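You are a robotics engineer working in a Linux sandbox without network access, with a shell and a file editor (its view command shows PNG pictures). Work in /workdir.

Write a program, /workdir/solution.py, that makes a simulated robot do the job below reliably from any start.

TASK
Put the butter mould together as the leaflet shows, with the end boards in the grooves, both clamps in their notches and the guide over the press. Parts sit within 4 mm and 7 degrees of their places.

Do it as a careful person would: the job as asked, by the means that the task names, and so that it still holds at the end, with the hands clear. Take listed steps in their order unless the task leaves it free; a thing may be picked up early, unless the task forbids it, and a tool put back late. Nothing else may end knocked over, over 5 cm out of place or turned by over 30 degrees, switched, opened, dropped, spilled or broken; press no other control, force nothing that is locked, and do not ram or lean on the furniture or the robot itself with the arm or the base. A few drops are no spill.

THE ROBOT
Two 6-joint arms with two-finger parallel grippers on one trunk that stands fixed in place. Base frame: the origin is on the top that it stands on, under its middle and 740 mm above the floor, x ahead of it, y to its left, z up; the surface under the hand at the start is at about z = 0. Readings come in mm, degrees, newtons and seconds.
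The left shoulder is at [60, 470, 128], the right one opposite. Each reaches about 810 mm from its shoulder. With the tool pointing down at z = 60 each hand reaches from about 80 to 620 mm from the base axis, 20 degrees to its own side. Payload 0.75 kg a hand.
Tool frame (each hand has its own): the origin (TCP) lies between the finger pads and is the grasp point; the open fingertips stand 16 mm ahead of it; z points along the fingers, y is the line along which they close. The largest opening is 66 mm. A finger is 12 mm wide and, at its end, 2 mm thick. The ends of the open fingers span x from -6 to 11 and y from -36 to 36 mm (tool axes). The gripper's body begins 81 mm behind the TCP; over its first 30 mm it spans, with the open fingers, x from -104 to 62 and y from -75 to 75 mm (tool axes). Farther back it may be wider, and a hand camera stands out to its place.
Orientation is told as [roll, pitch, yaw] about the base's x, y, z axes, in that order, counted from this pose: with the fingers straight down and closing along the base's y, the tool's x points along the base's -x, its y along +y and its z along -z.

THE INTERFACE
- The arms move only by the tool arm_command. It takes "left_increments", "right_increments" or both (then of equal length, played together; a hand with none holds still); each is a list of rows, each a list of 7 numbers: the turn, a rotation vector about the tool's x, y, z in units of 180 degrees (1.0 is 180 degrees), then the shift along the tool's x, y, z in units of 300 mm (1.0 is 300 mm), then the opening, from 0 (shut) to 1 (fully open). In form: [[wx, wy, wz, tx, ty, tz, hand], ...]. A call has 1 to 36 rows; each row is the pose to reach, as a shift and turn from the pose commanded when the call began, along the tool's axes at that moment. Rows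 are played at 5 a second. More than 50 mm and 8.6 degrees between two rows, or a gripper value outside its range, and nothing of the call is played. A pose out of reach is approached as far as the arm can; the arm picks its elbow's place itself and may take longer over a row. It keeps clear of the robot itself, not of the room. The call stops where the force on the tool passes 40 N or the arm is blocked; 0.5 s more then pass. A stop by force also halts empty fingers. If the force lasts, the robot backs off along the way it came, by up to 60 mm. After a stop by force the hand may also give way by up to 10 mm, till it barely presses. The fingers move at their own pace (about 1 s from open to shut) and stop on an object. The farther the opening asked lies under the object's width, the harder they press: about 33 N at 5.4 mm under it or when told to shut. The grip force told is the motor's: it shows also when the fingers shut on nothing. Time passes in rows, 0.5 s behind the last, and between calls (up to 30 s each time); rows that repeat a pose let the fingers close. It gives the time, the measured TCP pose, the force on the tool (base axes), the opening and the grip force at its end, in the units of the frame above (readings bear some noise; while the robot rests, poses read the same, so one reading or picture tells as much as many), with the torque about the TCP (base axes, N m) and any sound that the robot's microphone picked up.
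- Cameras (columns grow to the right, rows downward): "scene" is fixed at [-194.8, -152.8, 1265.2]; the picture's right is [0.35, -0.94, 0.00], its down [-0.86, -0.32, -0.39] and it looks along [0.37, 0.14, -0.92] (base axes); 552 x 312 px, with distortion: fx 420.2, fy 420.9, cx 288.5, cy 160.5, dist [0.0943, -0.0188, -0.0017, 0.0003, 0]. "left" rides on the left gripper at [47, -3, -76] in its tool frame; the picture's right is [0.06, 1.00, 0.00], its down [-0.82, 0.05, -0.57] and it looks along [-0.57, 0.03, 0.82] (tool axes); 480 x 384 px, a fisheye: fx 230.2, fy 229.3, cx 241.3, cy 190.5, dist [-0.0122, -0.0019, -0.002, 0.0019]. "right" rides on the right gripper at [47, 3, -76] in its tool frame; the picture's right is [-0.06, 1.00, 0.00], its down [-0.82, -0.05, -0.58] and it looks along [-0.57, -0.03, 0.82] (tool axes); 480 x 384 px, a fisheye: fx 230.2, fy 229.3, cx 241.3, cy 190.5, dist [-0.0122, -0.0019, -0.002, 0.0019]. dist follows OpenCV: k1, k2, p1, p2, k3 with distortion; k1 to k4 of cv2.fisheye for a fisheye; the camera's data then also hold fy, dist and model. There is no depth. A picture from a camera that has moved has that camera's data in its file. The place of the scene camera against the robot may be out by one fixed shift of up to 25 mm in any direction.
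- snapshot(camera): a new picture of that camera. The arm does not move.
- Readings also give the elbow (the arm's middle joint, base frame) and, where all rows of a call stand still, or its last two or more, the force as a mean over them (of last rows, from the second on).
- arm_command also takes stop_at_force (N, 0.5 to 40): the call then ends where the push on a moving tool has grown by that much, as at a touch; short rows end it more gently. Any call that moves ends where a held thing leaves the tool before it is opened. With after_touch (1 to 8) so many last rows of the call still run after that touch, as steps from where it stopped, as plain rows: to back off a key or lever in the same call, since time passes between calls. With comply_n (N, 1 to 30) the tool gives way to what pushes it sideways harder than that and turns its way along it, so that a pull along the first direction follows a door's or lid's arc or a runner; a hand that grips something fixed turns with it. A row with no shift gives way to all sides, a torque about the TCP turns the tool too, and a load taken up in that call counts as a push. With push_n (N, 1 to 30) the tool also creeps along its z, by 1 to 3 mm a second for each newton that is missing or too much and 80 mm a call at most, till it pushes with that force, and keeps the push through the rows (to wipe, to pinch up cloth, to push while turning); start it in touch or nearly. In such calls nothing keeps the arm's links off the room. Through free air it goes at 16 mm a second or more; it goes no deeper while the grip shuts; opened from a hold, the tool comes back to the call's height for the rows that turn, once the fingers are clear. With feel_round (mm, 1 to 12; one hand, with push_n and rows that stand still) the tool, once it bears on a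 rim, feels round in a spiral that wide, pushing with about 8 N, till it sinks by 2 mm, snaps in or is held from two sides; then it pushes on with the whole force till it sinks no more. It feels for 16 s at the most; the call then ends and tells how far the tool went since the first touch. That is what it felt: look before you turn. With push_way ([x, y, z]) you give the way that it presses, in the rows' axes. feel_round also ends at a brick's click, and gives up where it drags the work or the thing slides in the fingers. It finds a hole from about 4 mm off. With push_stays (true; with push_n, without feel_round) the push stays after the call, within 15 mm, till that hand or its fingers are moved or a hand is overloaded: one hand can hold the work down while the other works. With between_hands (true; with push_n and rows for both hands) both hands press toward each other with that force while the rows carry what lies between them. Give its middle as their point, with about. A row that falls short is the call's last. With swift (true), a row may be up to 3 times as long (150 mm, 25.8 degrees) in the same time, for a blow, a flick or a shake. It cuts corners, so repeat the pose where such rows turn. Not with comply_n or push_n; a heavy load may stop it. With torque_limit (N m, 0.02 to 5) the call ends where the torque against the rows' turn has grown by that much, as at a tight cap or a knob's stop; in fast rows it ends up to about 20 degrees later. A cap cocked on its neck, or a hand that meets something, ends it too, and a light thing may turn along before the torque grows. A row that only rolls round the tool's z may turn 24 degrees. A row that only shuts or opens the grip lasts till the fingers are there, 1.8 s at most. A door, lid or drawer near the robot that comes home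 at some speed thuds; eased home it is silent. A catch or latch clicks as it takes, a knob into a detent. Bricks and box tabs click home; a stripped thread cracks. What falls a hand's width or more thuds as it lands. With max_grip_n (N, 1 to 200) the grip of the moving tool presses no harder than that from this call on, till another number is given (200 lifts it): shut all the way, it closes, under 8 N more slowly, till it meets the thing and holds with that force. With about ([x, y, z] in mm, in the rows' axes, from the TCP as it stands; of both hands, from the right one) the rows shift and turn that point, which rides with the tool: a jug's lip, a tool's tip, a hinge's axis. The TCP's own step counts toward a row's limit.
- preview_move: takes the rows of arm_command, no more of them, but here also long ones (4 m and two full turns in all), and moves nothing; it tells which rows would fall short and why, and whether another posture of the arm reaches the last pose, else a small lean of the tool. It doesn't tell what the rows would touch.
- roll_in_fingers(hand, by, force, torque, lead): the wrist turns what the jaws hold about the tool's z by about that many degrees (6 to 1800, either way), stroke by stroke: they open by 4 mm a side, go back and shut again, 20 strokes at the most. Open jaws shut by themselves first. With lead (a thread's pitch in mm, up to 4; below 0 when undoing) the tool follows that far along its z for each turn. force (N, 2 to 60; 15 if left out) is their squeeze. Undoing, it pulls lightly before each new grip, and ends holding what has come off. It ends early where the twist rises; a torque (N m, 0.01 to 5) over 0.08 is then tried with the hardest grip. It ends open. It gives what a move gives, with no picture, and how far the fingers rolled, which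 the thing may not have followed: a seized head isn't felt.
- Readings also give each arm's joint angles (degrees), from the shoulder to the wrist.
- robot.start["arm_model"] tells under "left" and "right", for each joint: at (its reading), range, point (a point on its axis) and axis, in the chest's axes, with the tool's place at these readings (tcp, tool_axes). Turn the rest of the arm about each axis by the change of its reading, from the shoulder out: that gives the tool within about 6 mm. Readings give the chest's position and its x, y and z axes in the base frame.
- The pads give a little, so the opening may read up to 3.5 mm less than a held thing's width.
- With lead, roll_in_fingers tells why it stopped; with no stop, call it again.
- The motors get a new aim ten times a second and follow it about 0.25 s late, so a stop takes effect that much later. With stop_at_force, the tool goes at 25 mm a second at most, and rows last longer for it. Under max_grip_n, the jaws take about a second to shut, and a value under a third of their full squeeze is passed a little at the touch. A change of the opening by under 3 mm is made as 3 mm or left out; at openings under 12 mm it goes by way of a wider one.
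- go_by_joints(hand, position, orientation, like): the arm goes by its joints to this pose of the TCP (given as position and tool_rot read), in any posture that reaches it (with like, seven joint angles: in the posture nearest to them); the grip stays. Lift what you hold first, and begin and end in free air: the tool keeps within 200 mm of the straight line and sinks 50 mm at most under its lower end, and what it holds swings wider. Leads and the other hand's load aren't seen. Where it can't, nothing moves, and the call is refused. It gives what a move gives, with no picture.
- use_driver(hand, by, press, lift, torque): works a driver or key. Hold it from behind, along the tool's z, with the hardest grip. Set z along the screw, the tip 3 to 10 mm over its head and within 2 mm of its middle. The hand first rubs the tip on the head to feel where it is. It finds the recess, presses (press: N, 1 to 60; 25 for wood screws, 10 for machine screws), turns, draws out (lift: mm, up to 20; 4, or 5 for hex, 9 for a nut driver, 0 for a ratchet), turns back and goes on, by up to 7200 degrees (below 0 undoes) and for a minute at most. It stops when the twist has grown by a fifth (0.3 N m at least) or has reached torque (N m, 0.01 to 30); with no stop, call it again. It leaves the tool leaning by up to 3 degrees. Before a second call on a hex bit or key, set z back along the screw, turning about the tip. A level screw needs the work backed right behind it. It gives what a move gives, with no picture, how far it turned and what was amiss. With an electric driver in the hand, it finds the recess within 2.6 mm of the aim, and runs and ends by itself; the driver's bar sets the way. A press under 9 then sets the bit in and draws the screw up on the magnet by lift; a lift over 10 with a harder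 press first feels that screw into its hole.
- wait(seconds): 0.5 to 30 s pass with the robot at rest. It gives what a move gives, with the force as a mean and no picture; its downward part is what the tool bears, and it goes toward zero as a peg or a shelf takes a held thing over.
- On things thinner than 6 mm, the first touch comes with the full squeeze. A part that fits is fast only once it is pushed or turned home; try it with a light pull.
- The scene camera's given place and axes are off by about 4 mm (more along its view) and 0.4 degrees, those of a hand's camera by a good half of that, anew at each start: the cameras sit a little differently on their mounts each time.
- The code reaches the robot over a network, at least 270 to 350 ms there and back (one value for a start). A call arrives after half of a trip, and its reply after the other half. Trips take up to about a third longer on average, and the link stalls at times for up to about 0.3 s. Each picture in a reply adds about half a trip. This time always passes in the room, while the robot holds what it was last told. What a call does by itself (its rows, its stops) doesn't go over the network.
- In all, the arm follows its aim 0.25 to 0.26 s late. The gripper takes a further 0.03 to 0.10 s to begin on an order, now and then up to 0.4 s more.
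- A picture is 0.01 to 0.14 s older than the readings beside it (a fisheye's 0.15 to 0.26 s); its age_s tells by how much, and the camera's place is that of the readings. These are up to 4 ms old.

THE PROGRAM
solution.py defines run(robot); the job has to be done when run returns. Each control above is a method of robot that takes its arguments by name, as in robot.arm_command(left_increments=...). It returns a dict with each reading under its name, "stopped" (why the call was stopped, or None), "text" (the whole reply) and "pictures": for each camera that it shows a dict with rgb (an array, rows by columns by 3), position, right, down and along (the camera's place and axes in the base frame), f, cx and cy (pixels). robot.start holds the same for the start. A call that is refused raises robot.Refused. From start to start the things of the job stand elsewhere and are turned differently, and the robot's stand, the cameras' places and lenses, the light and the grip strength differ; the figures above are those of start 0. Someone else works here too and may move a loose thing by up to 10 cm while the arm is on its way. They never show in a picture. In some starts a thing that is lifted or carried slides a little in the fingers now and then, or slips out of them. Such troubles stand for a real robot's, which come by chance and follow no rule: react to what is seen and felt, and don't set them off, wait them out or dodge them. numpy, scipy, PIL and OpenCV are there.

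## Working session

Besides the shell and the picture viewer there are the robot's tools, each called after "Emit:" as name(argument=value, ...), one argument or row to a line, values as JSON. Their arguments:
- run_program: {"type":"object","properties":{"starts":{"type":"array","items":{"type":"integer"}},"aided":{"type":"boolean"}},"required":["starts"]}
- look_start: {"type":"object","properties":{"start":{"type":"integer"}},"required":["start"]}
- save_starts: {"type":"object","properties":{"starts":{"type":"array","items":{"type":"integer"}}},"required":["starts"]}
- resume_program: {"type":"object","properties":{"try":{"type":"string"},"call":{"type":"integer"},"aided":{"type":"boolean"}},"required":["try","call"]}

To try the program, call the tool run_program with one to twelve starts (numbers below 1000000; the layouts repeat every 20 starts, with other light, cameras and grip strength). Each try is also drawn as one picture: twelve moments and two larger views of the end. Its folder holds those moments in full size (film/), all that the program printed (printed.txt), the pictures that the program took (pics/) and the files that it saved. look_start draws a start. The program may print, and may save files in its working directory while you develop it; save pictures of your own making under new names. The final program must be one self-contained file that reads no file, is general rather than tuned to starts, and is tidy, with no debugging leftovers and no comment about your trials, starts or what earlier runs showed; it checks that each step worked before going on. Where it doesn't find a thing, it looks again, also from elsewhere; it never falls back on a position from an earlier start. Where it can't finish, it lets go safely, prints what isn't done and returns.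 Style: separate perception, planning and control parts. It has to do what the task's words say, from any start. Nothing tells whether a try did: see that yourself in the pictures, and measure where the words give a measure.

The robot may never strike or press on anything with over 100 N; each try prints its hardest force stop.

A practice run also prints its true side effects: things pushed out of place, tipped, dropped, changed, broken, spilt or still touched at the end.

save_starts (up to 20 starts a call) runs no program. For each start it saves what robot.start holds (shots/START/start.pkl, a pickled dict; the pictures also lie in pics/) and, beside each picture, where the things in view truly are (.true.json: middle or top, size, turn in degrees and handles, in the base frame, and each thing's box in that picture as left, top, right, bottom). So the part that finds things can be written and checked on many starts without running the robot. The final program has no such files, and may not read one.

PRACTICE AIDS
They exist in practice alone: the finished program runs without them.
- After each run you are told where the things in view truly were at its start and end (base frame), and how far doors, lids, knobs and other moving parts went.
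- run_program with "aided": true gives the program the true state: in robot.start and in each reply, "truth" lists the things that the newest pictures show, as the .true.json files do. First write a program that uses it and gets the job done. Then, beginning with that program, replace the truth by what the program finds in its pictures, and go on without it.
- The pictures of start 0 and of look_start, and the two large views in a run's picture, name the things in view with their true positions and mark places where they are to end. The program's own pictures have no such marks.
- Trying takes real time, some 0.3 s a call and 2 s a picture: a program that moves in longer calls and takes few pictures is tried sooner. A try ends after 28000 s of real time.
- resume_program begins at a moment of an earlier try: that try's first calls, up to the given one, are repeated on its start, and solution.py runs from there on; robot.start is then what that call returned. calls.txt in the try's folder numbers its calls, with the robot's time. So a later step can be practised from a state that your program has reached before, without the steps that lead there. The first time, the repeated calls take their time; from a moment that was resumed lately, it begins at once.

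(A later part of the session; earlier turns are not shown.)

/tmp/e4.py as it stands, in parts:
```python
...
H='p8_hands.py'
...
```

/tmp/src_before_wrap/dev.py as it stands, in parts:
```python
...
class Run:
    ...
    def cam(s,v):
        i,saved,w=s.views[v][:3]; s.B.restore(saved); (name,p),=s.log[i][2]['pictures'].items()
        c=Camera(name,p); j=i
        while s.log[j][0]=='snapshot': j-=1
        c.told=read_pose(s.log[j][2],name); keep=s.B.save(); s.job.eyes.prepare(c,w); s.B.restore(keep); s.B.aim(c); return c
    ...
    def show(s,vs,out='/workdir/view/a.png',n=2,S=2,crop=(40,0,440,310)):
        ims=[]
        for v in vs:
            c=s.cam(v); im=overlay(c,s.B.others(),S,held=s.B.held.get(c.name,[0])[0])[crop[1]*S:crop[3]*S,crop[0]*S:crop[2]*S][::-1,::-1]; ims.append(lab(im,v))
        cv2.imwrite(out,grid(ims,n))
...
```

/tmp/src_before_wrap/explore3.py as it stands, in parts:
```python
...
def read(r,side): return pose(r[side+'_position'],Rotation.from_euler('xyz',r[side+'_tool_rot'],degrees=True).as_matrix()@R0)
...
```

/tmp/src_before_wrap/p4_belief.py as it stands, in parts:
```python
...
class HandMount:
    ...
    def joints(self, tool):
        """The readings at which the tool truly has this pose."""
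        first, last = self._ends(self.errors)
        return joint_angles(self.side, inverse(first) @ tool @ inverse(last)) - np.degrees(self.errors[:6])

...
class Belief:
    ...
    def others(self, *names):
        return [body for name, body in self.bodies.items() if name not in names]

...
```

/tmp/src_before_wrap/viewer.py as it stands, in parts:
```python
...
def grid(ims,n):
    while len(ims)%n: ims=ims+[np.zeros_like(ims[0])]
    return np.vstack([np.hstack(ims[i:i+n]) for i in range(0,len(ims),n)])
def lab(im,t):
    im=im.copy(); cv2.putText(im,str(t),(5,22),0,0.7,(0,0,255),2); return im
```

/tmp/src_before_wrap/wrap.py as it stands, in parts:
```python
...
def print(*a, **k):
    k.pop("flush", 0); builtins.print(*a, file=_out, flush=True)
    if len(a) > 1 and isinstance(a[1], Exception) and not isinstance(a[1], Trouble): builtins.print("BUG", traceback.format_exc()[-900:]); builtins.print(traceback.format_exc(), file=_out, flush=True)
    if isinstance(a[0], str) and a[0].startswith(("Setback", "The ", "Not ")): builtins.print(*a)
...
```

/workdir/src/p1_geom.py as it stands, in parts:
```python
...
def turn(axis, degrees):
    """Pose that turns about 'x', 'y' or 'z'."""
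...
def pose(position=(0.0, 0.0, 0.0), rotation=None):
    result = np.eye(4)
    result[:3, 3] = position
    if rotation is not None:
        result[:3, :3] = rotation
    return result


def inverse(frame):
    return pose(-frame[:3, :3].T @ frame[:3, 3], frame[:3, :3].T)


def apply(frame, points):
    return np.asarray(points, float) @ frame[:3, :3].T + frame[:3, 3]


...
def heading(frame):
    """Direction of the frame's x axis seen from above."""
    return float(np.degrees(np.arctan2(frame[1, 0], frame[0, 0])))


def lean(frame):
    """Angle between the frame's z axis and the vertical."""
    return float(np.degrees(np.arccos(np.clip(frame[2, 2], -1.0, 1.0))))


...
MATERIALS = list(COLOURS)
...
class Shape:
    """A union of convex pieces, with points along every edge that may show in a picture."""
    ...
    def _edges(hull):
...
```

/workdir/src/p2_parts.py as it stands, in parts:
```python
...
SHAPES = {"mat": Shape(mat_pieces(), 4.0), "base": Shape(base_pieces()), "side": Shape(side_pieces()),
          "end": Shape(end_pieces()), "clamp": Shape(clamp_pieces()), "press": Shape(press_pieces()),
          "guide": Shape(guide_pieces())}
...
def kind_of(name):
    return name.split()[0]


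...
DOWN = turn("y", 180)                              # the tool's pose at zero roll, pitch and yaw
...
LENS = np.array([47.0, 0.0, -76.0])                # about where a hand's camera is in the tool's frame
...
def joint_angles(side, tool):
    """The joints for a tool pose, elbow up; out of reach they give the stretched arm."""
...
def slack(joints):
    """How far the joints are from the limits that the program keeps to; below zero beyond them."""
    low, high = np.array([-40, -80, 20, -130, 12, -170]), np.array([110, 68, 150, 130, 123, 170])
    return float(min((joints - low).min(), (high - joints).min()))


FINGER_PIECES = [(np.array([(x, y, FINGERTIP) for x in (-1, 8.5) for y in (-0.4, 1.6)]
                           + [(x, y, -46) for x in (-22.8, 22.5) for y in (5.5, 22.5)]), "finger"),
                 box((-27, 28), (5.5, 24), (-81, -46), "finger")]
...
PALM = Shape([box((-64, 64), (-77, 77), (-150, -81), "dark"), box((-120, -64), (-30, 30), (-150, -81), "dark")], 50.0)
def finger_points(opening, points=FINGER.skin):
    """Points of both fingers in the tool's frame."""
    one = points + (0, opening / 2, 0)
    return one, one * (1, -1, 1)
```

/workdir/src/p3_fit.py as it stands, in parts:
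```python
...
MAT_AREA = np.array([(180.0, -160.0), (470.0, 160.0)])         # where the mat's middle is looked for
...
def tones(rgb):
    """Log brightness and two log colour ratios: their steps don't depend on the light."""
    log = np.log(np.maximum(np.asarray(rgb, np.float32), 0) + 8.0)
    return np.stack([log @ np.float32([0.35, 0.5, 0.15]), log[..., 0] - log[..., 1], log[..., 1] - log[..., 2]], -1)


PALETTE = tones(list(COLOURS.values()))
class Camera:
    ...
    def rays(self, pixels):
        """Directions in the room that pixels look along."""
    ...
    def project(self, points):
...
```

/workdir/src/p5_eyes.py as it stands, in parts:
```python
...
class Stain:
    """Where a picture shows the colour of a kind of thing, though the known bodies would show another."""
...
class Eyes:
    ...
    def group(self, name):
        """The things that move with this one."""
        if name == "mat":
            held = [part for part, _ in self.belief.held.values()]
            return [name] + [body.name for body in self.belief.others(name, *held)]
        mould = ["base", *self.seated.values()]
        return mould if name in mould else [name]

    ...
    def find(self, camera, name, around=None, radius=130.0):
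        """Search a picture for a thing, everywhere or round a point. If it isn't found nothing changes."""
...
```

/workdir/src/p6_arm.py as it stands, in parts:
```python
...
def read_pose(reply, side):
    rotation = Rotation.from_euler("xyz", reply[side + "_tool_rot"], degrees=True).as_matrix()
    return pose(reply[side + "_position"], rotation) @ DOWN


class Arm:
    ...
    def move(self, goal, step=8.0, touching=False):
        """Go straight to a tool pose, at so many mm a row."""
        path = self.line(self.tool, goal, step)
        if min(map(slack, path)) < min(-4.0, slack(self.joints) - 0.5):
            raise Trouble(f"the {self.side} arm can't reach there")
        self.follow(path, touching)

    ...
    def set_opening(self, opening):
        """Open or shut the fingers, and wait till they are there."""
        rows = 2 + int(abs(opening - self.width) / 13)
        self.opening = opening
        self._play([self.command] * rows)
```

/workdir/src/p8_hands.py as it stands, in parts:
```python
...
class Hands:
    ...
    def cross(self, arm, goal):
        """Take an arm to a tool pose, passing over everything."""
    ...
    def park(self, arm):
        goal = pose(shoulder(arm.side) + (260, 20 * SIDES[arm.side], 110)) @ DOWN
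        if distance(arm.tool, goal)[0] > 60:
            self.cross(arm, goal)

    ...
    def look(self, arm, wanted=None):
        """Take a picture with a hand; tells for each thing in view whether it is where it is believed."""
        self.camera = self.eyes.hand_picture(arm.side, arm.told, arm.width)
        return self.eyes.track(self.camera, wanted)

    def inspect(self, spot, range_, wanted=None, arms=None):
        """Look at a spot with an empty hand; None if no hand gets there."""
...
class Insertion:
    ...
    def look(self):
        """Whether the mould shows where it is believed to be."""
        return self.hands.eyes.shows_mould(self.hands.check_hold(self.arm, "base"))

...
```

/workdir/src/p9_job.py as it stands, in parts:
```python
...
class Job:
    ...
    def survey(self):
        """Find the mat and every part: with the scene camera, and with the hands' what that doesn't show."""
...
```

View /workdir/view/a.png

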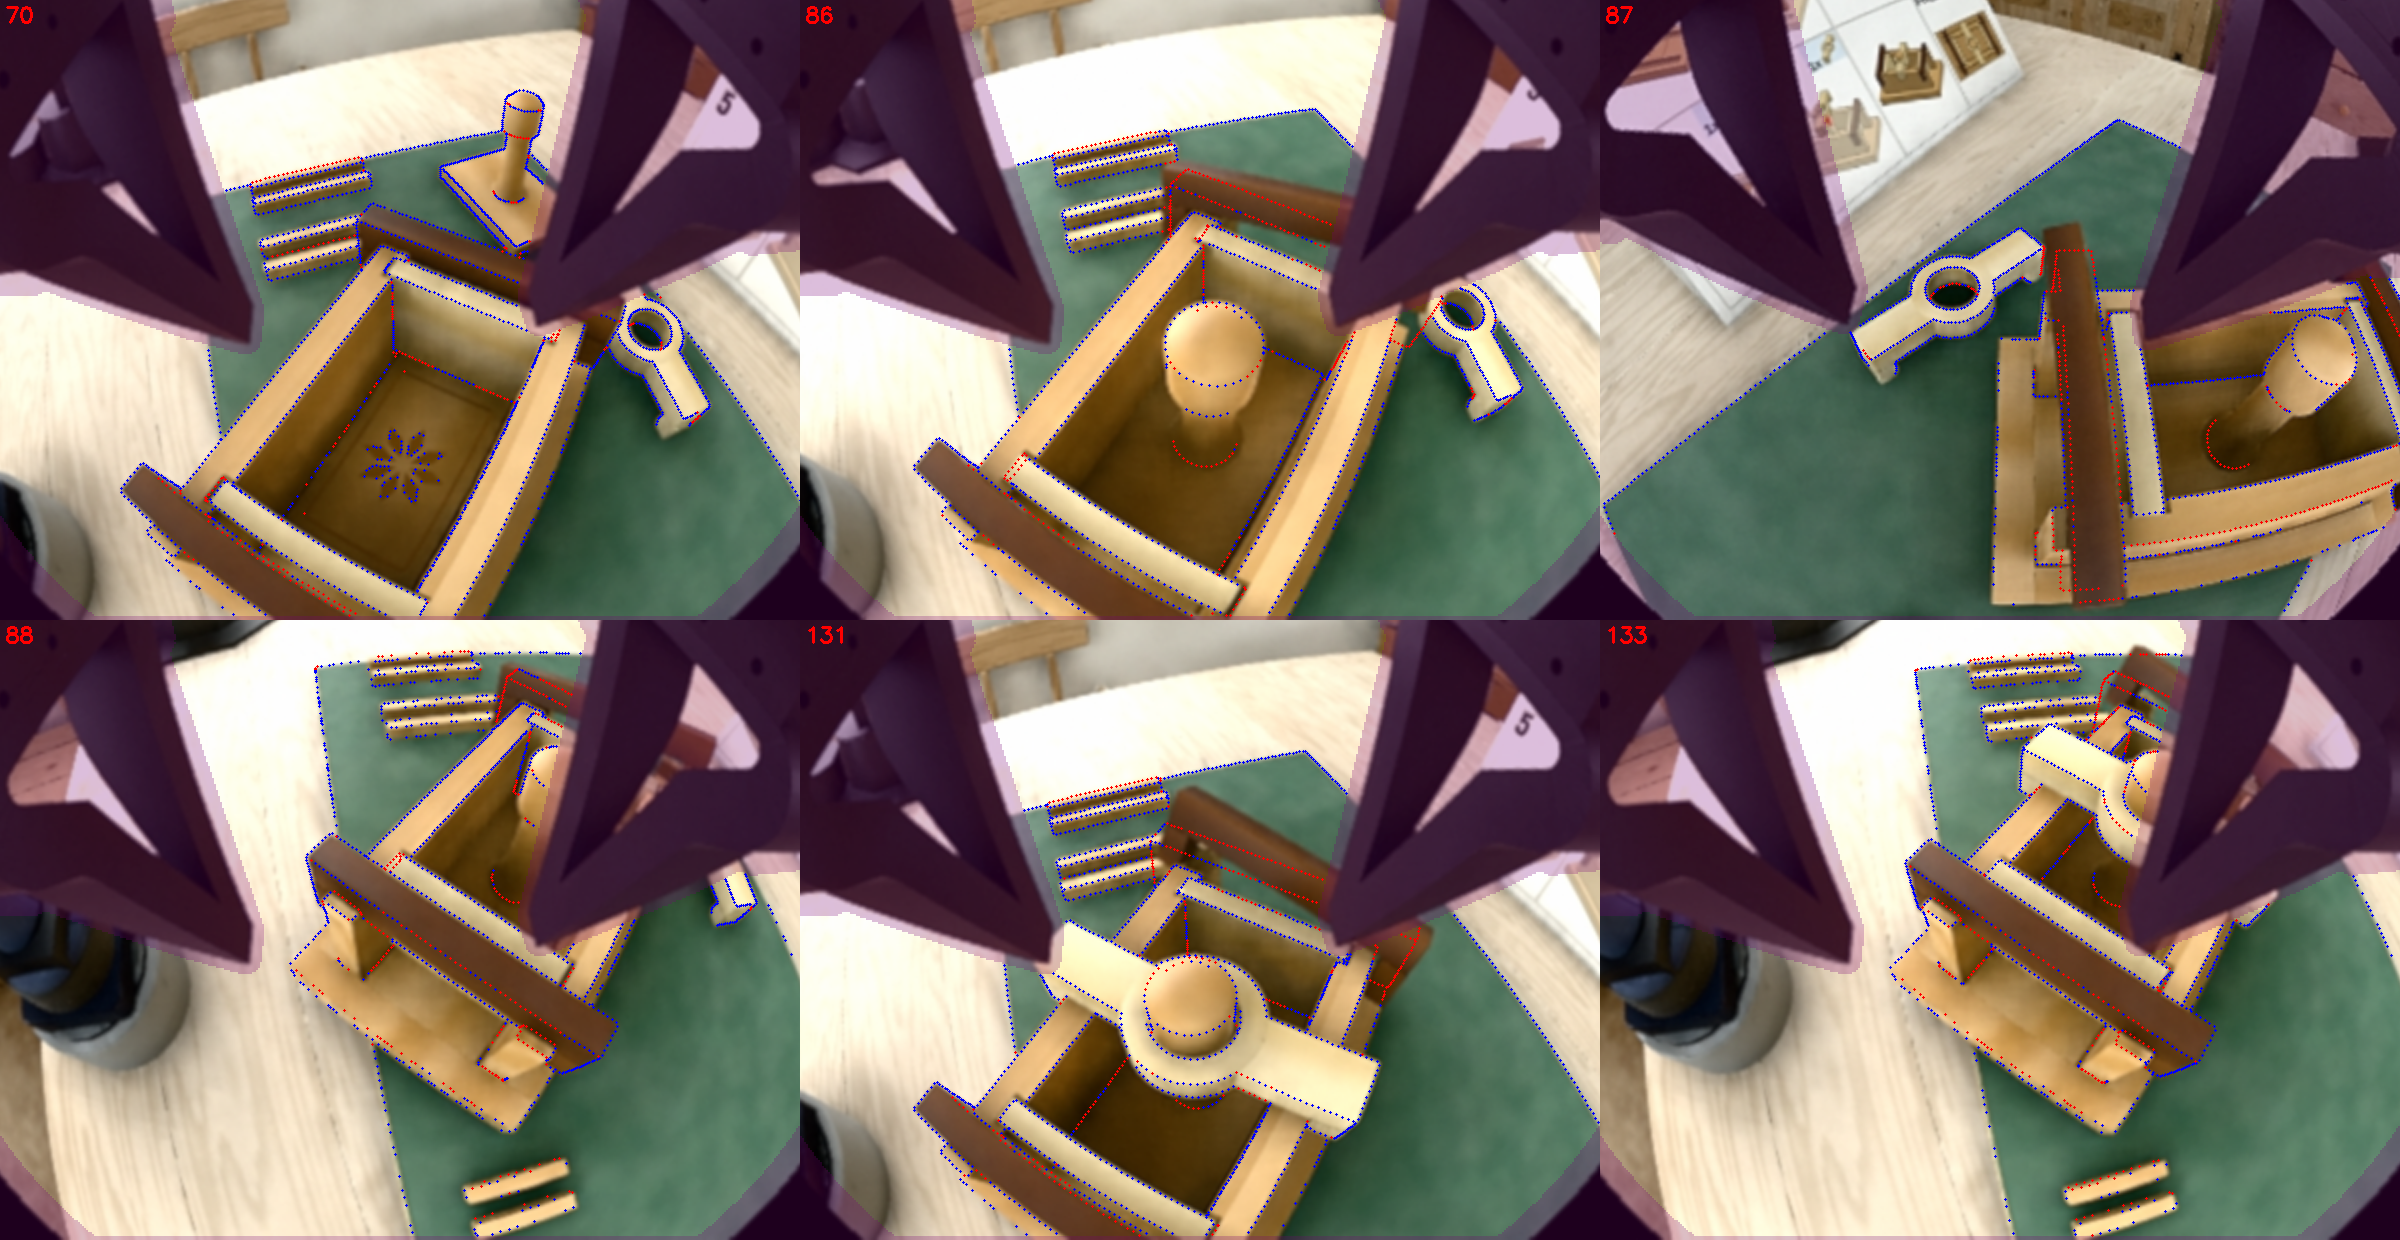

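```bash
cd /workdir; grep -n '^==\|Setback' runs/021_start132/trace.txt | cut -c1-140 | sed -n '1,8p;24,60p'; grep -n -A14 "== fit_part \['guide" runs/021_start132/trace.txt | grep -v '    #' | cut -c1-150 | head -30; echo; grep -n '^==\|Setback' runs/021_start136/trace.txt | cut -c1-140 | sed -n '1,40p'; cat src/explore_lib.py | head -40
```

```text
3:== find base scene #4 True 2s q0.98 [-104.3  -17.1   20.6] lean 2 
4:== find clamp 1 scene #4 True 3s q0.90 [  16.6 -243.3   24.9] lean 5 
5:== find clamp 2 scene #4 True 3s q0.85 [  62.9 -239.4   24.7] lean 15 
6:== find press scene #4 True 4s q0.94 [ 94.5 175.6  61.5] lean 0 
7:== find guide scene #4 True 7s q0.75 [87.9 29.8 24.9] lean 180 
8:== confirm ['clamp 2']
11:== confirm ['guide']
14:== find guide right #8 False 4s 
273:== take ['clamp 2']
320:== fit_part ['press']
324:== take ['press']
363:== fit_part ['guide']
367:== take ['guide']
377:== hand_over ['guide']
439:== put_right ['guide']
440:Setback: the part in the seat guide didn't sit right
453:== fit_part ['guide']
457:== take ['guide']
465:== hand_over ['guide']
363:== fit_part ['guide']
366-  #289 v85 t721 r 0.3s d[ 1.2 -0.1  0.4]   |guide <0.84> 
367-== take ['guide']
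369-  #291 v86 t724 r 0.3s d[-0.1  0.1 -0.1]   |guide <0.81> 
376-  #298 v87 t737 r 0.4s d[ 0. -0.  0.]   |guide <0.67>  hold [-33.4   0.2  11. ] [178.5  30.9 178.8]
377-== hand_over ['guide']
--
453:== fit_part ['guide']
456-  #360 v106 t930 r 0.9s d[ 0.1 -0.7 -0.6]   |guide <0.86> 
457-== take ['guide']
459-  #362 v107 t934 r 0.6s d[ 0.2 -0.1  0.2]   |guide <0.89> 
464-  #367 v108 t943 r 2.3s d[-0.3 -0.3  0.1] PRESS  |guide <0.77>  hold [-34.2  -0.1  11.3] [-179.5   29.5  180. ]
465-== hand_over ['guide']
467-  #369 v109 t953 r 0.6s d[ 1.  -0.9 -0.7]   |guide <0.68>  hold [-34.2  -0.   11.2] [-179.6   29.5  179.9]

3:== find base scene #4 True 2s q0.98 [-89.2   7.4  23.2] lean 1 
4:== find clamp 1 scene #4 True 3s q0.91 [-101.1 -304.6   12.7] lean 90 
5:== find clamp 2 scene #4 True 1s q0.96 [  14.2 -283.5   24.5] lean 6 
6:== find press scene #4 True 5s q0.93 [135.9 295.2  52.3] lean 9 
7:== find guide scene #4 True 6s q0.85 [75.1 55.2 24.8] lean 0 
8:== confirm ['clamp 1']
14:== move_base []
17:== shift_base []
18:== take ['base']
33:== fit_part ['side']
36:== take ['side 1']
70:== fit_part ['side']
73:== take ['side 2']
107:== fit_part ['end']
111:== take ['end 1']
151:== fit_part ['end']
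155:== take ['end 2']
195:== fit_part ['clamp']
198:== find clamp 1 right #155 True 2s q0.92 [ -99.6 -305.8   12.1] lean 113 
199:Setback: there is no way to take the clamp 1
210:== fit_part ['clamp']
214:== take ['clamp 1']
222:== hand_over ['clamp 1']
279:== fit_part ['clamp']
283:== take ['clamp 2']
333:== fit_part ['press']
336:== take ['press']
376:== fit_part ['guide']
379:== take ['guide']
import numpy as np, pickle, time
from scipy.spatial.transform import Rotation as Rot
R0=np.diag([-1.,1.,-1.])
def rpy2R(r): return Rot.from_euler('xyz',r,degrees=True).as_matrix()@R0
def R2rpy(R): return Rot.from_matrix(R@R0.T).as_euler('xyz',degrees=True)
def Rz(a): return Rot.from_euler('z',a,degrees=True).as_matrix()
def Ry(a): return Rot.from_euler('y',a,degrees=True).as_matrix()
def Rx(a): return Rot.from_euler('x',a,degrees=True).as_matrix()
def ik(side,p,R):
    s=-1 if side=='left' else 1
    W=np.array(p,float)-199.8*R[:,2]-np.array([60,-s*470,128])
    th=np.degrees(np.arctan2(W[1],W[0])); r=np.hypot(W[0],W[1]); d=np.hypot(r,W[2])
    L1,L2,a0=305.84,300.,11.22
    c=(d*d-L1*L1-L2*L2)/(2*L1*L2)
    if abs(c)>1: return None
    g=np.arccos(c)
    q2=np.degrees(np.arctan2(r,W[2])-np.arctan2(L2*np.sin(g),L1+L2*np.cos(g)))-a0
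    q4=np.degrees(g)+a0
    M=(Rz(th)@Ry(q2+q4)).T@R
    b=np.degrees(np.arccos(np.clip(M[2,2],-1,1))); a=np.degrees(np.arctan2(M[1,2],M[0,2])); cc=np.degrees(np.arctan2(M[2,1],-M[2,0]))
    return np.array([s*th,q2,0,q4,s*a,b,s*cc])
def ok(q): return q is not None and q[3]>24 and q[5]<122 and abs(q[6])<168 and -100<q[1]<67
class Arm:
    def __init__(s,robot,side):
        s.robot=robot; s.side=side; s.last=robot.start
        s.p=np.array(robot.start[side+'_position'],float); s.R=rpy2R([0,0,0]); s.g=1.0
    def rows(s,p,R,g,step=40,astep=7,hold=1):
        dp=s.R.T@(np.array(p,float)-s.p); dw=Rot.from_matrix(s.R.T@R).as_rotvec(degrees=True)
        n=max(1,int(np.ceil(max(np.linalg.norm(dp)/step,np.linalg.norm(dw)/astep))))
        r=[list(dw*k/n/180)+list(dp*k/n/300)+[g] for k in range(1,n+1)]
        return r+[r[-1]]*hold
    def move(s,p,R,g=None,**kw):
        g=s.g if g is None else g
        if np.ndim(R)==1: R=rpy2R(R)
        if not ok(ik(s.side,p,R)):
            print('SKIP',p,np.round(R2rpy(R))); return None
        rows=s.rows(p,R,g,**{k:kw.pop(k) for k in ('step','astep','hold') if k in kw})
        r=s.robot.arm_command(**{s.side+'_increments':[[float(x) for x in q] for q in rows]},**kw)
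        s.p=np.array(p,float); s.R=R; s.g=g; s.last=r
        r['cmd']=(s.side,s.p.copy(),R.copy())
```

```bash
cd /workdir; export OMP_NUM_THREADS=1; sed -n 8,16p runs/021_start132/trace.txt | cut -c1-150; sed -n 377,400p runs/021_start132/trace.txt | grep -v '    #' | cut -c1-150;  python3 - <<'E'
exec(open('src/dev.py').read())
R=Run('021_start132'); R.show([1,85,86,87],n=2,crop=(40,0,440,310))
E
```

```text
== confirm ['clamp 2']
    #5 r n12 at[ 426.7 -288.   146.1] miss[-0.7  1.8 -2.6][-0.3  0.2  0.1] F[ 0.9 -0.3  4.5] w66.0
  #6 v0 t42 r 0.7s d[ 9.8 -4.1  0.9]   |clamp 2 <0.97> 
== confirm ['guide']
    #7 r n15 at[423.2 -34.5 148.6] miss[-2.9 -0.   0.3][-0.5  0.   0. ] F[-4.3 -5.4 -0.9] w66.0
  #8 v1 t47 r 1.1s d[-0.1 -1.1  0.4]   |guide <0.76> 
== find guide right #8 False 4s 
    #9 r n15 at[ 256.3 -110.8  212. ] miss[ 2.4  0.4 -0.5][ 0.3 -0.6 -0.3] F[4.7 9.2 2.9] w66.0
  #10 v2 t58 r 0.8s d[-0.9 -1.4 -0.9]   |base <0.96> 
== hand_over ['guide']
  #301 v88 t749 r 0.5s d[0.  0.2 0.5] GUIDE  |guide <0.53>  hold [-33.4   0.2  11. ] [178.5  30.9 178.8]
  #303 v89 t755 l 2.6s d[ 0.1 -0.6 -1. ] GUIDE 
  #305 v90 t761 r 0.6s d[-0.4 -0.3  0.5] GUIDE  |guide <0.52>  hold [-33.4   0.2  11. ] [178.5  30.9 178.8]
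  #306 v91 t761 l 2.4s d[-0.  -0.2  0.3] GUIDE 
  #312 v92 t780 l 1.1s d[-0.1 -0.5  0.1]   |guide <0.63>  hold [ 6.6 -1.2 32.2] [  0.8 -22.6 165.5]
  #315 v93 t792 l 2.4s d[ 0.  -0.1  1. ]   |base <0.87>  |guide <0.63>  hold [ 6.6 -1.2 33.5] [  1.4 -20.8 165.2]
  #317 v94 t797 l 1.7s d[-0.2 -0.1 -0.1]   |base <0.83>  |guide <0.57>  hold [ 6.5 -1.3 33.5] [  1.1 -20.8 165.3]
  #320 v95 t802 l 1.7s d[-0.1 -0.1  0.1] GUIDE  |base <0.85>  |guide <0.55>  hold [ 6.5 -1.3 33.5] [  1.1 -20.8 165.3]
   -- line_up (35.0,)  None off [-0.2  0.4 42.3] ends [-0.2  0.4 42.1] [-0.2  0.3 42.5]
```

View /workdir/view/a.png

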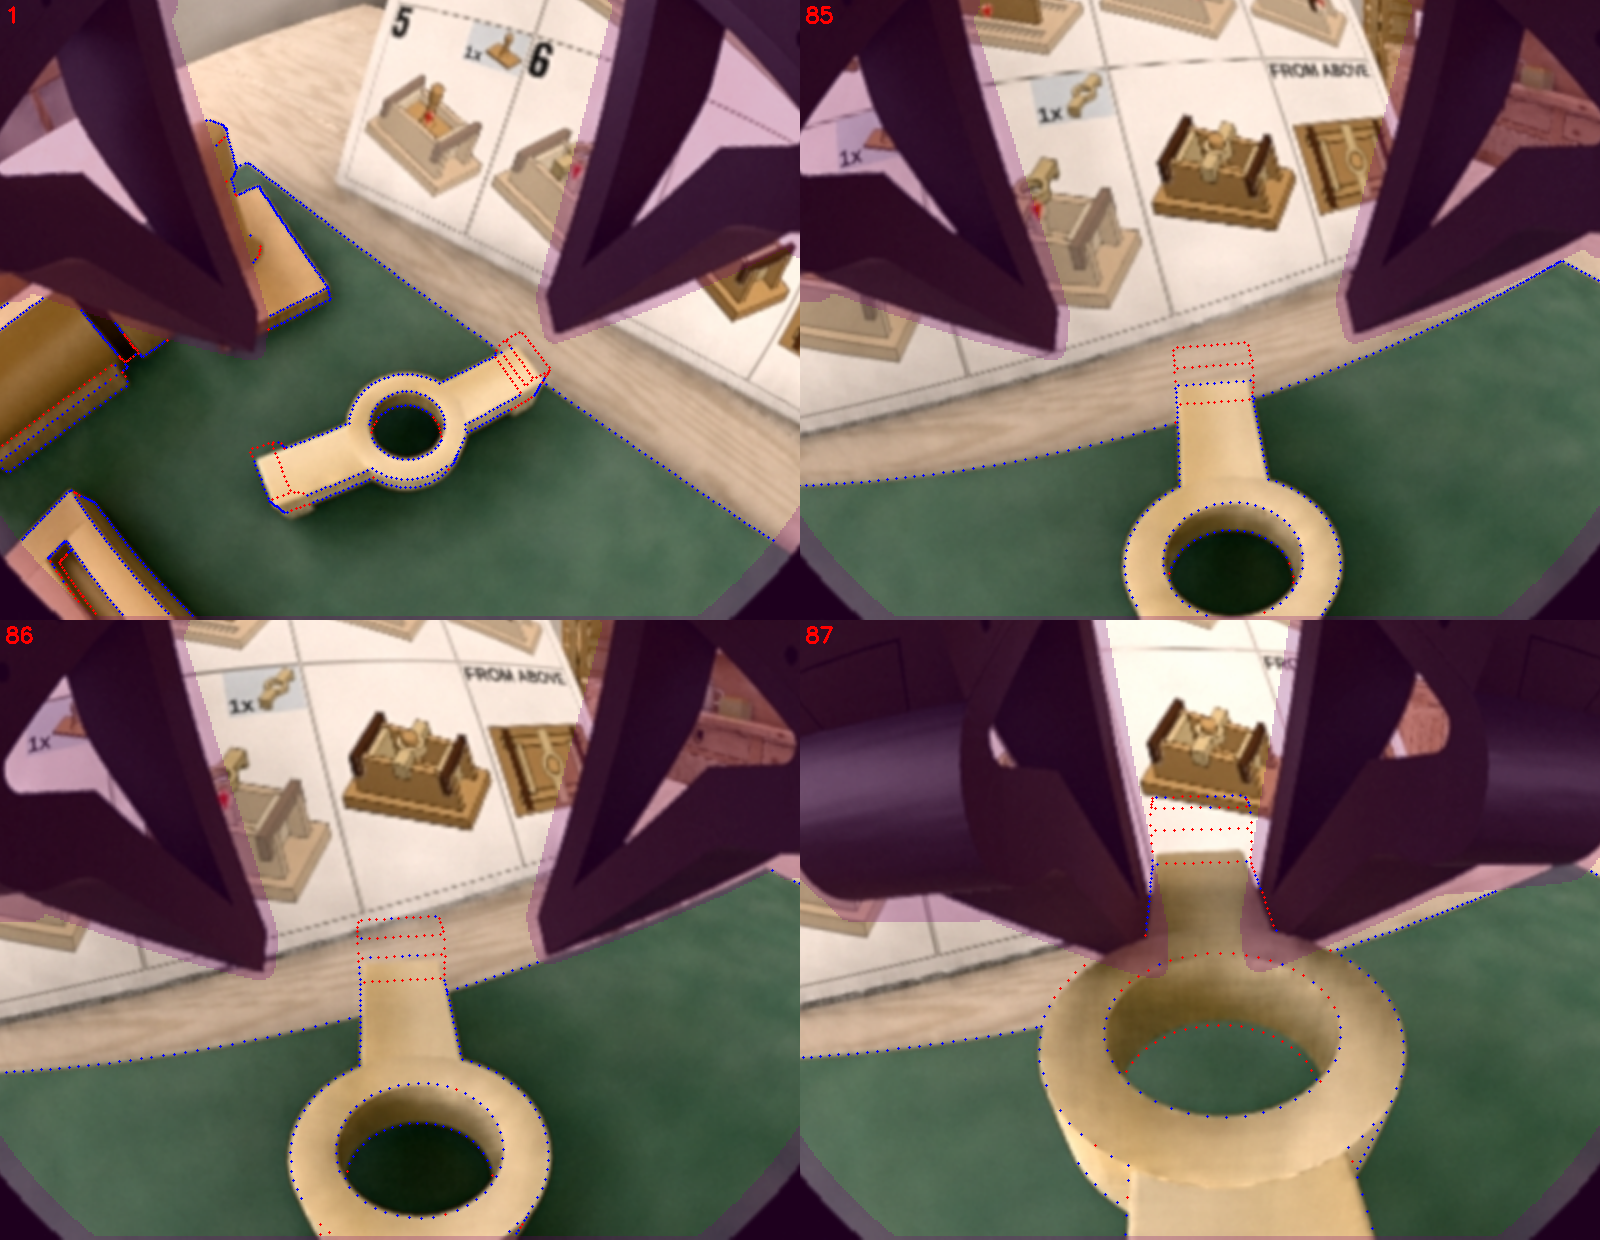

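```bash
cd /workdir; export OMP_NUM_THREADS=1; cat > src/t_sight.py <<'E'
import sys
exec(open('src/dev.py').read())
_S=Sighting
class Sighting(_S):
    def __init__(s,*a):
        _S.__init__(s,*a)
        if SHOW: print('  m%.0f q%.2f c%.2f'%a[:3],apply(inverse(B['mat'].frame),apply(a[3],SHAPES[kind_of(name)].middle)),'lean %.0f yaw %.0f'%(lean(a[3]),heading(a[3])))
ims=[]
for arg in sys.argv[1:]:
    path,name,v=arg.split(':'); SHOW=False
    R=Run(path); E,B=R.E,R.B; cam=R.cam(int(v)); E.seated=dict(R.views[int(v)][3][2]); SHOW=True
    print(arg, apply(inverse(B['mat'].frame),B[name].middle),lean(B[name].frame))
    st=Stain(cam,B.others(*E.group(name)),kind_of(name))
    print(E.find(cam,name,B[name].middle,45.0), apply(inverse(B['mat'].frame),B[name].middle),lean(B[name].frame))
    ev=np.dstack([np.clip(-st.image,0,1)*255,0*st.image,np.clip(st.image,0,1)*255]).astype(np.uint8)
    ims+=[np.clip(cam.rgb[...,::-1],0,255).astype(np.uint8)[::-1,::-1],ev[::-1,::-1]]
cv2.imwrite('view/a.png',grid([np.ascontiguousarray(i) for i in ims],4))
E
python3 src/t_sight.py 021_start132:guide:1 021_start142:press:140
```

```text
021_start132:guide:1 [85.48 26.8  33.83] 178.2092568082602
  m0 q0.25 c-0.13 [129.82  -2.24  31.11] lean 40 yaw 143
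  m0 q0.26 c-0.25 [125.61   0.52  22.96] lean 26 yaw 135
  m0 q0.18 c-0.20 [126.04 -11.75  31.98] lean 52 yaw 126
  m0 q0.18 c-0.33 [140.69  -9.27  30.18] lean 29 yaw 116
  m0 q0.27 c-0.06 [127.68  22.36  31.24] lean 34 yaw 5
  m0 q0.30 c-0.05 [131.75  22.46  26.68] lean 22 yaw 7
  m0 q0.26 c0.00 [127.18   2.11  35.1 ] lean 90 yaw 162
  m1 q0.39 c-0.01 [124.57  -0.27  45.31] lean 81 yaw 167
  m0 q0.17 c-0.22 [136.96 -18.73  34.84] lean 90 yaw 117
  m0 q0.16 c-0.09 [126.25 -15.93  34.99] lean 90 yaw 129
  m0 q0.25 c-0.04 [130.93  10.76  34.99] lean 90 yaw -28
  m0 q0.27 c-0.04 [131.46  10.92  36.54] lean 99 yaw -22
  m-6 q0.76 c-0.18 [85.42 26.79 33.97] lean 178 yaw 163
  m1 q0.40 c-0.00 [121.33  -1.83  52.21] lean 80 yaw 167
  m0 q0.30 c-0.05 [129.18  22.05  31.41] lean 24 yaw 7
  m0 q0.26 c0.00 [127.28   2.2   35.31] lean 90 yaw 162
False [85.48 26.8  33.83] 178.2092568082602
021_start142:press:140 [-63.79 -10.81  85.87] 0.35739959099385804
  m-1 q0.33 c-0.31 [-26.38  22.84 151.16] lean 14 yaw 120
  m-0 q0.28 c-0.26 [-49.63  -5.54  94.27] lean 144 yaw -35
  m-1 q0.30 c-0.65 [-72.84  34.81 123.44] lean 111 yaw -55
  m-2 q0.38 c-0.48 [-28.7  -20.39  61.86] lean 99 yaw -58
  m-5 q0.40 c-0.89 [-34.65 -22.31 108.47] lean 125 yaw -66
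  m2 q0.55 c0.07 [-54.43  -4.79  68.92] lean 110 yaw 41
  m-1 q0.33 c-0.29 [-52.25   6.58  92.06] lean 160 yaw 34
  m-2 q0.53 c-0.25 [-42.99 -15.19  66.93] lean 111 yaw 23
  m-0 q0.25 c-0.40 [-40.22 -21.57 112.5 ] lean 140 yaw 11
  m-0 q0.23 c-0.61 [-66.75  15.02 133.71] lean 118 yaw 49
  m-38 q0.66 c-0.42 [-61.99 -12.94  85.62] lean 4 yaw 34
  m1 q0.52 c0.05 [-56.18  -2.76  69.32] lean 110 yaw 53
  m-0 q0.21 c-0.61 [-66.45  14.9  133.5 ] lean 119 yaw 49
  m-2 q0.33 c-0.65 [-38.73 -17.1  109.15] lean 141 yaw 14
False [-63.79 -10.81  85.87] 0.35739959099385804
```

View /workdir/view/a.png

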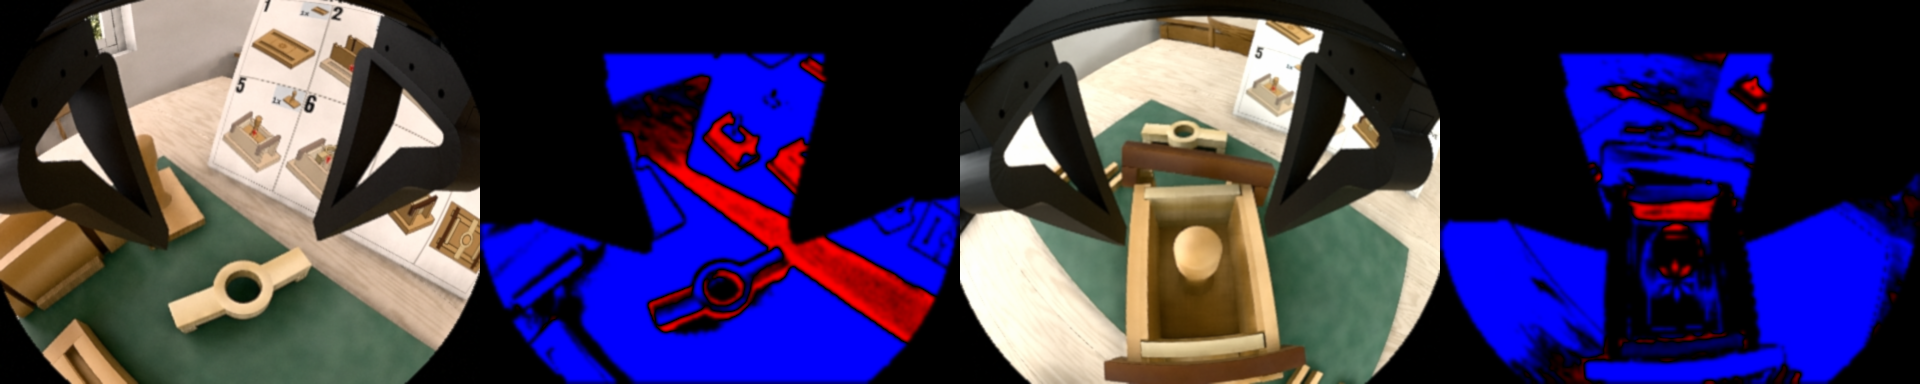

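```bash
cd /workdir; export OMP_NUM_THREADS=1; cat > src/t_cast.py <<'E'
import sys
exec(open('src/dev.py').read())
np.set_printoptions(precision=2,floatmode='fixed',sign=' ')
for path in sys.argv[1:]:
    R=Run(path); B=R.B; print(path)
    for v in range(1,len(R.views),7):
        cam=R.cam(v); st=Stain(cam,B.others(),'guide'); seen=tones(cam.rgb[::2,::2]).reshape(-1,3)
        ahead=cam.frame[0,3]+st.depth*st.rays[:,0]; out=''
        for m in ('table','felt','wood','pale'):
            k=MATERIALS.index(m); sel=st.usable.ravel()&(st.expected==k)
            if m=='table': sel&=ahead<MAT_AREA[1,0]
            e=seen[sel]-PALETTE[k]
            out+=f' {m[0]}{sel.sum():6d} '+(str(np.median(e[e[:,0]>=np.median(e[:,0])],axis=0)) if sel.sum()>100 else ' '*19)
        print('%3d'%v,cam.name[0],out)
E
python3 src/t_cast.py 021_start132 021_start141
```

```text
021_start132
  1 r  t     0                     f  9374 [ 0.21  0.18  0.01] w  2369 [-0.17  0.06  0.01] p  1197 [ 0.03  0.08 -0.01]
  8 l  t  2365 [ 0.09 -0.08 -0.04] f  6373 [-0.56 -0.07  0.15] w  9962 [-0.31 -0.07 -0.02] p     0                    
 15 l  t  7639 [ 0.11 -0.07 -0.02] f  6170 [-0.13  0.02  0.03] w  4537 [-0.19 -0.07 -0.04] p     7                    
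 22 l  t  5169 [-0.06 -0.06  0.01] f  3276 [ 0.03  0.04 -0.02] w  7480 [-0.29 -0.05  0.01] p  1408 [-0.19 -0.03 -0.01]
 29 r  t  3172 [ 0.21  0.04  0.02] f  4678 [ 0.23  0.20  0.01] w  6796 [-0.03  0.05 -0.02] p  1918 [-0.04  0.10  0.05]
 36 r  t  7253 [ 0.09  0.06  0.05] f  6325 [ 0.21  0.19  0.02] w  1686 [-0.33  0.09  0.18] p  1462 [ 0.04  0.08  0.01]
 43 r  t  4214 [ 0.24  0.01  0.02] f  3176 [ 0.41  0.26 -0.03] w  7433 [-0.08  0.06  0.02] p  2053 [-0.18  0.10  0.04]
 50 r  t  6174 [ 0.10  0.06  0.06] f  6206 [ 0.31  0.20 -0.03] w   106 [ 0.17 -0.05 -0.19] p   241 [-0.06 -0.01 -0.08]
 57 r  t  3025 [ 0.09  0.06  0.05] f  5024 [ 0.19  0.17  0.01] w  5175 [-0.02  0.03 -0.05] p  1933 [-0.21  0.09  0.03]
 64 r  t  6832 [ 0.25  0.00  0.02] f  3116 [ 0.35  0.22 -0.02] w  3650 [-0.15  0.07  0.05] p  1083 [-0.12  0.09  0.03]
 71 r  t  6124 [ 0.24  0.02  0.02] f  3045 [ 0.38  0.23 -0.04] w  4953 [-0.11  0.06  0.04] p  1659 [-0.31  0.10  0.06]
 78 l  t  3627 [-0.16 -0.06  0.01] f  4041 [-0.04  0.04 -0.04] w  5082 [-0.26 -0.07 -0.04] p   893 [-0.27 -0.04 -0.03]
 85 r  t   153 [ 0.12  0.06  0.06] f  9453 [ 0.24  0.18 -0.00] w     0                     p  1745 [-0.04  0.08  0.00]
 92 l  t  1537 [-0.04 -0.06  0.00] f  3941 [ 0.10  0.04 -0.05] w   708 [-0.43 -0.03  0.12] p  4181 [-0.31 -0.04 -0.04]
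 99 l  t  1382 [ 0.11 -0.08 -0.03] f  1776 [ 0.14  0.09 -0.07] w  6474 [-0.34 -0.07 -0.02] p  5477 [-0.38 -0.04 -0.02]
106 r  t  1530 [ 0.28 -0.04  0.01] f  5023 [ 0.39  0.21 -0.03] w  2936 [-0.19  0.08  0.09] p  3045 [-0.14  0.10  0.05]
113 l  t  1622 [-0.09 -0.06  0.00] f  4116 [ 0.04  0.03 -0.05] w   624 [-0.57 -0.03  0.11] p  4496 [-0.27 -0.05 -0.05]
120 l  t  1469 [ 0.07 -0.07 -0.02] f  2125 [ 0.13  0.08 -0.07] w  5028 [-0.37 -0.06 -0.01] p  6261 [-0.27 -0.05 -0.05]
021_start141
  1 l  t  3010 [ 0.07 -0.02  0.03] f  6393 [ 0.24  0.10 -0.04] w  4056 [-0.01 -0.04 -0.04] p   491 [-0.03 -0.00 -0.02]
  8 l  t  4056 [ 0.01 -0.02  0.02] f  2933 [ 0.14  0.10 -0.03] w  8629 [-0.25 -0.02  0.03] p   766 [-0.24  0.02  0.03]
 15 l  t   416 [-0.00 -0.02  0.03] f  5906 [ 0.11  0.09 -0.02] w  9794 [-0.27 -0.03 -0.01] p   279 [-0.17 -0.00 -0.02]
 22 r  t  2604 [ 0.31 -0.07 -0.08] f  5593 [ 0.85  0.13 -0.04] w  6383 [ 0.29 -0.21 -0.18] p  1828 [ 0.21 -0.08 -0.25]
 29 l  t  3446 [ 0.01 -0.02  0.03] f  5467 [ 0.16  0.10 -0.03] w  5924 [-0.19 -0.01  0.03] p  1396 [-0.20  0.02  0.03]
 36 r  t  1378 [ 0.31 -0.07 -0.08] f  4769 [ 0.81  0.13 -0.03] w  7442 [ 0.26 -0.21 -0.02] p  2174 [ 0.20 -0.08 -0.22]
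 43 r  t 10204 [ 0.31 -0.07 -0.08] f  6109 [ 0.90  0.12 -0.05] w   191 [ 0.01 -0.08  0.07] p     1                    
 50 r  t  2956 [ 0.31 -0.07 -0.08] f  5783 [ 0.79  0.13 -0.04] w  4683 [ 0.27 -0.21 -0.12] p  1505 [ 0.19 -0.07 -0.15]
 57 r  t  2212 [ 0.31 -0.07 -0.08] f  9266 [ 0.90  0.12 -0.05] w   566 [ 0.09 -0.04  0.15] p    17                    
 64 r  t  4731 [ 0.31 -0.07 -0.08] f  9175 [ 0.85  0.12 -0.04] w  3517 [ 0.28 -0.21 -0.13] p  1230 [ 0.20 -0.08 -0.19]
 71 l  t  3476 [-0.02 -0.02  0.03] f  4198 [ 0.10  0.09 -0.03] w  4807 [-0.13 -0.03 -0.02] p   859 [-0.18  0.01 -0.00]
 78 r  t    87                     f 14418 [ 0.78  0.13 -0.05] w   252 [-0.22  0.06  0.24] p  2243 [-0.33 -0.40 -0.06]
 85 r  t  2372 [ 0.31 -0.07 -0.08] f  4363 [ 0.87  0.15 -0.05] w  3360 [ 0.26 -0.21 -0.01] p  5669 [ 0.21 -0.08 -0.25]
 92 l  t  3930 [ 0.03 -0.02  0.03] f  4719 [ 0.19  0.10 -0.04] w  3887 [-0.27 -0.00  0.07] p  3040 [-0.08  0.00 -0.01]
```

```bash
cd /workdir; export OMP_NUM_THREADS=1; cat > src/t_hand.py <<'E'
import sys
exec(open('src/dev.py').read())
ims=[]
for arg in sys.argv[1:]:
    path,v=arg.split(':'); R=Run(path); B=R.B; cam=R.cam(int(v)); j=R.views[int(v)][0]
    while R.log[j][0]=='snapshot': j-=1
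    o='left' if cam.name=='right' else 'right'; r=R.log[j][2]
    tool=B.mounts[o].tool(joint_angles(o,read_pose(r,o))); w=r[o+'_grip_width']
    im=cv2.resize((np.clip(cam.rgb/255,0,1)**0.55*255)[...,::-1].astype(np.uint8),None,fx=2,fy=2,interpolation=cv2.INTER_CUBIC)
    def wire(c,col):
        for (a,b),_ in Shape._edges(ConvexHull(c)):
            p=(cam.project(apply(tool,np.linspace(a,b,12)))+.5)*2; cv2.polylines(im,[p.round().astype(np.int32)],False,col,1)
    for c,_ in FINGER_PIECES:
        for p in finger_points(w,c): wire(p,(0,0,255))
    wire(PALM.corners[:8],(0,255,0))
    ims.append(lab(np.ascontiguousarray(im[::-1,::-1]),arg+' w%.0f'%w))
cv2.imwrite('view/a.png',grid(ims,2))
E
grep -A12 'hand_over' runs/021_start136/trace.txt | grep ' v[0-9]' | cut -c1-60; python3 src/t_hand.py 021_start132:89 021_start132:91
```

```text
  #174 v50 t449 r 0.5s d[-0.1  2.4  0.2]   |clamp 1 <0.94>  
  #176 v51 t456 l 0.5s d[-0.4  1.3 -1. ]  
  #178 v52 t459 r 0.5s d[0.5 1.1 0.8]   |clamp 1 <0.95>  hol
  #179 v53 t459 l 0.5s d[-0.3 -0.1  0.1]  
```

View /workdir/view/a.png

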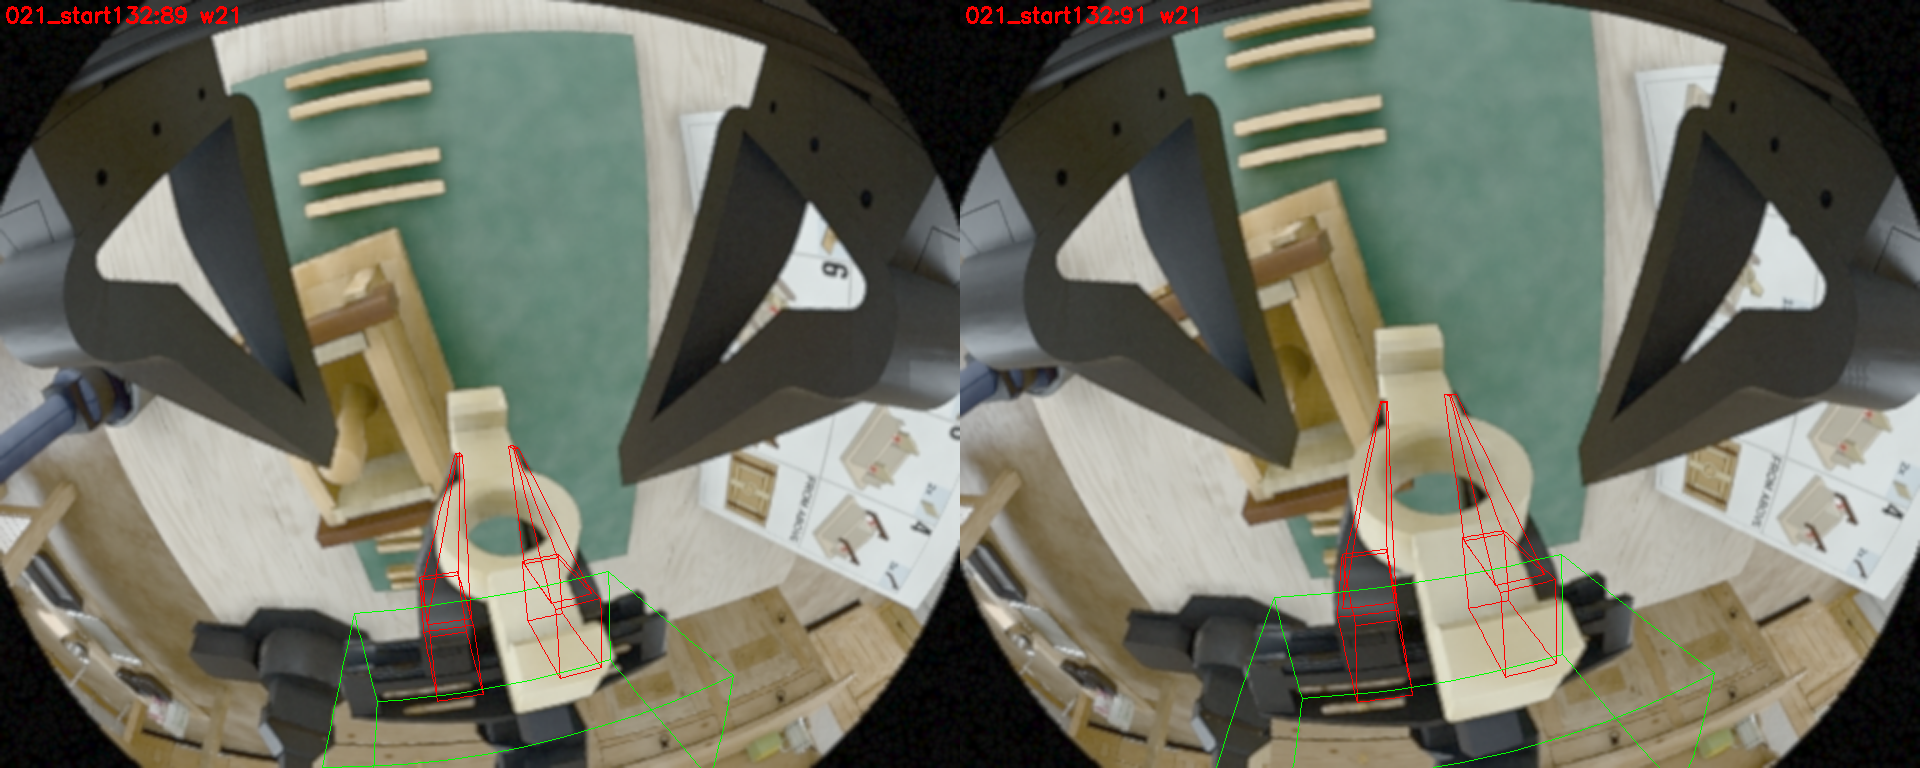

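```bash
cd /workdir; export OMP_NUM_THREADS=1; cat > src/x_hand.py <<'E'

def _explore(robot):
    job = Job(robot); H = job.hands; L, R = H.arms['left'], H.arms['right']
    job.survey()
    for arm in (R, L):
        H.inspect(job.belief['base'].middle + (30, 0, 0), 270.0, 'base', arms=[arm])
        H.inspect(job.belief['base'].middle + (80, 0, 0), 220.0, 'base', arms=[arm])
    H.park(L)
    spot = np.array([330.0, -70.0, 290.0])
    H.cross(R, pose(spot - (0, 0, 50)) @ DOWN)
    view = pose(spot + (0, 135, 0)) @ turn('z', -90) @ turn('y', -90) @ DOWN
    view = pose(spot + (0, 135, 0)) @ turn('z', -90) @ turn('y', -90 - 8) @ DOWN
    print('view', view, L.mount.joints(view))
    H.cross(L, view)
    for yaw, opening in ((0, 66), (30, 66), (60, 66), (90, 66), (90, 20), (-45, 66), (-90, 66), (-90, 0)):
        R.opening = opening
        R.move(pose(spot - (0, 0, 50)) @ turn('z', yaw) @ DOWN, 20.0); R.set_opening(opening)
        H.look(L)
_run = _explore
E
python3 - <<'E'
exec(open('src/dev.py').read())
spot = np.array([330.0, -70.0, 290.0])
for t in (-98,-90,-80,-70):
    view = pose(spot + (0, 135, 0)) @ turn('z', -90) @ turn('y', t) @ DOWN
    q=joint_angles('left',view); print(t,view[:3,:3].round(2).tolist(),apply(view,LENS),q,slack(q))
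for yaw in (0,90,-90): q=joint_angles('right',pose(spot-(0,0,50))@turn('z',yaw)@DOWN); print(q,slack(q))
E
```

```text
-98 [[0.0, 1.0, 0.0], [-0.14, 0.0, -0.99], [-0.99, 0.0, 0.14]] [330.   133.72 232.88] [  37.5     5.13  116.94  119.14   64.09 -131.63] 10.862421821273017
-90 [[0.0, 1.0, 0.0], [-0.0, 0.0, -1.0], [-1.0, 0.0, 0.0]] [330. 141. 243.] [  37.23    2.29  114.54  108.93   57.32 -122.42] 21.068781588740535
-80 [[-0.0, 1.0, 0.0], [0.17, 0.0, -0.98], [-0.98, 0.0, -0.17]] [330.   148.01 256.91] [  37.64   -0.03  110.18   93.24   51.36 -107.87] 36.759687228338805
-70 [[-0.0, 1.0, 0.0], [0.34, 0.0, -0.94], [-0.94, 0.0, -0.34]] [330.   152.49 271.83] [ 38.82  -0.87 104.46  75.16  49.23 -90.95] 37.23319311689525
[ 55.98  27.61  48.21  -0.   104.19  55.98] 18.812484050819563
[ 55.98  27.61  48.21   0.   104.19 -34.02] 18.812484050819563
[ 55.98  27.61  48.21  -0.   104.19 145.98] 18.812484050819563
```

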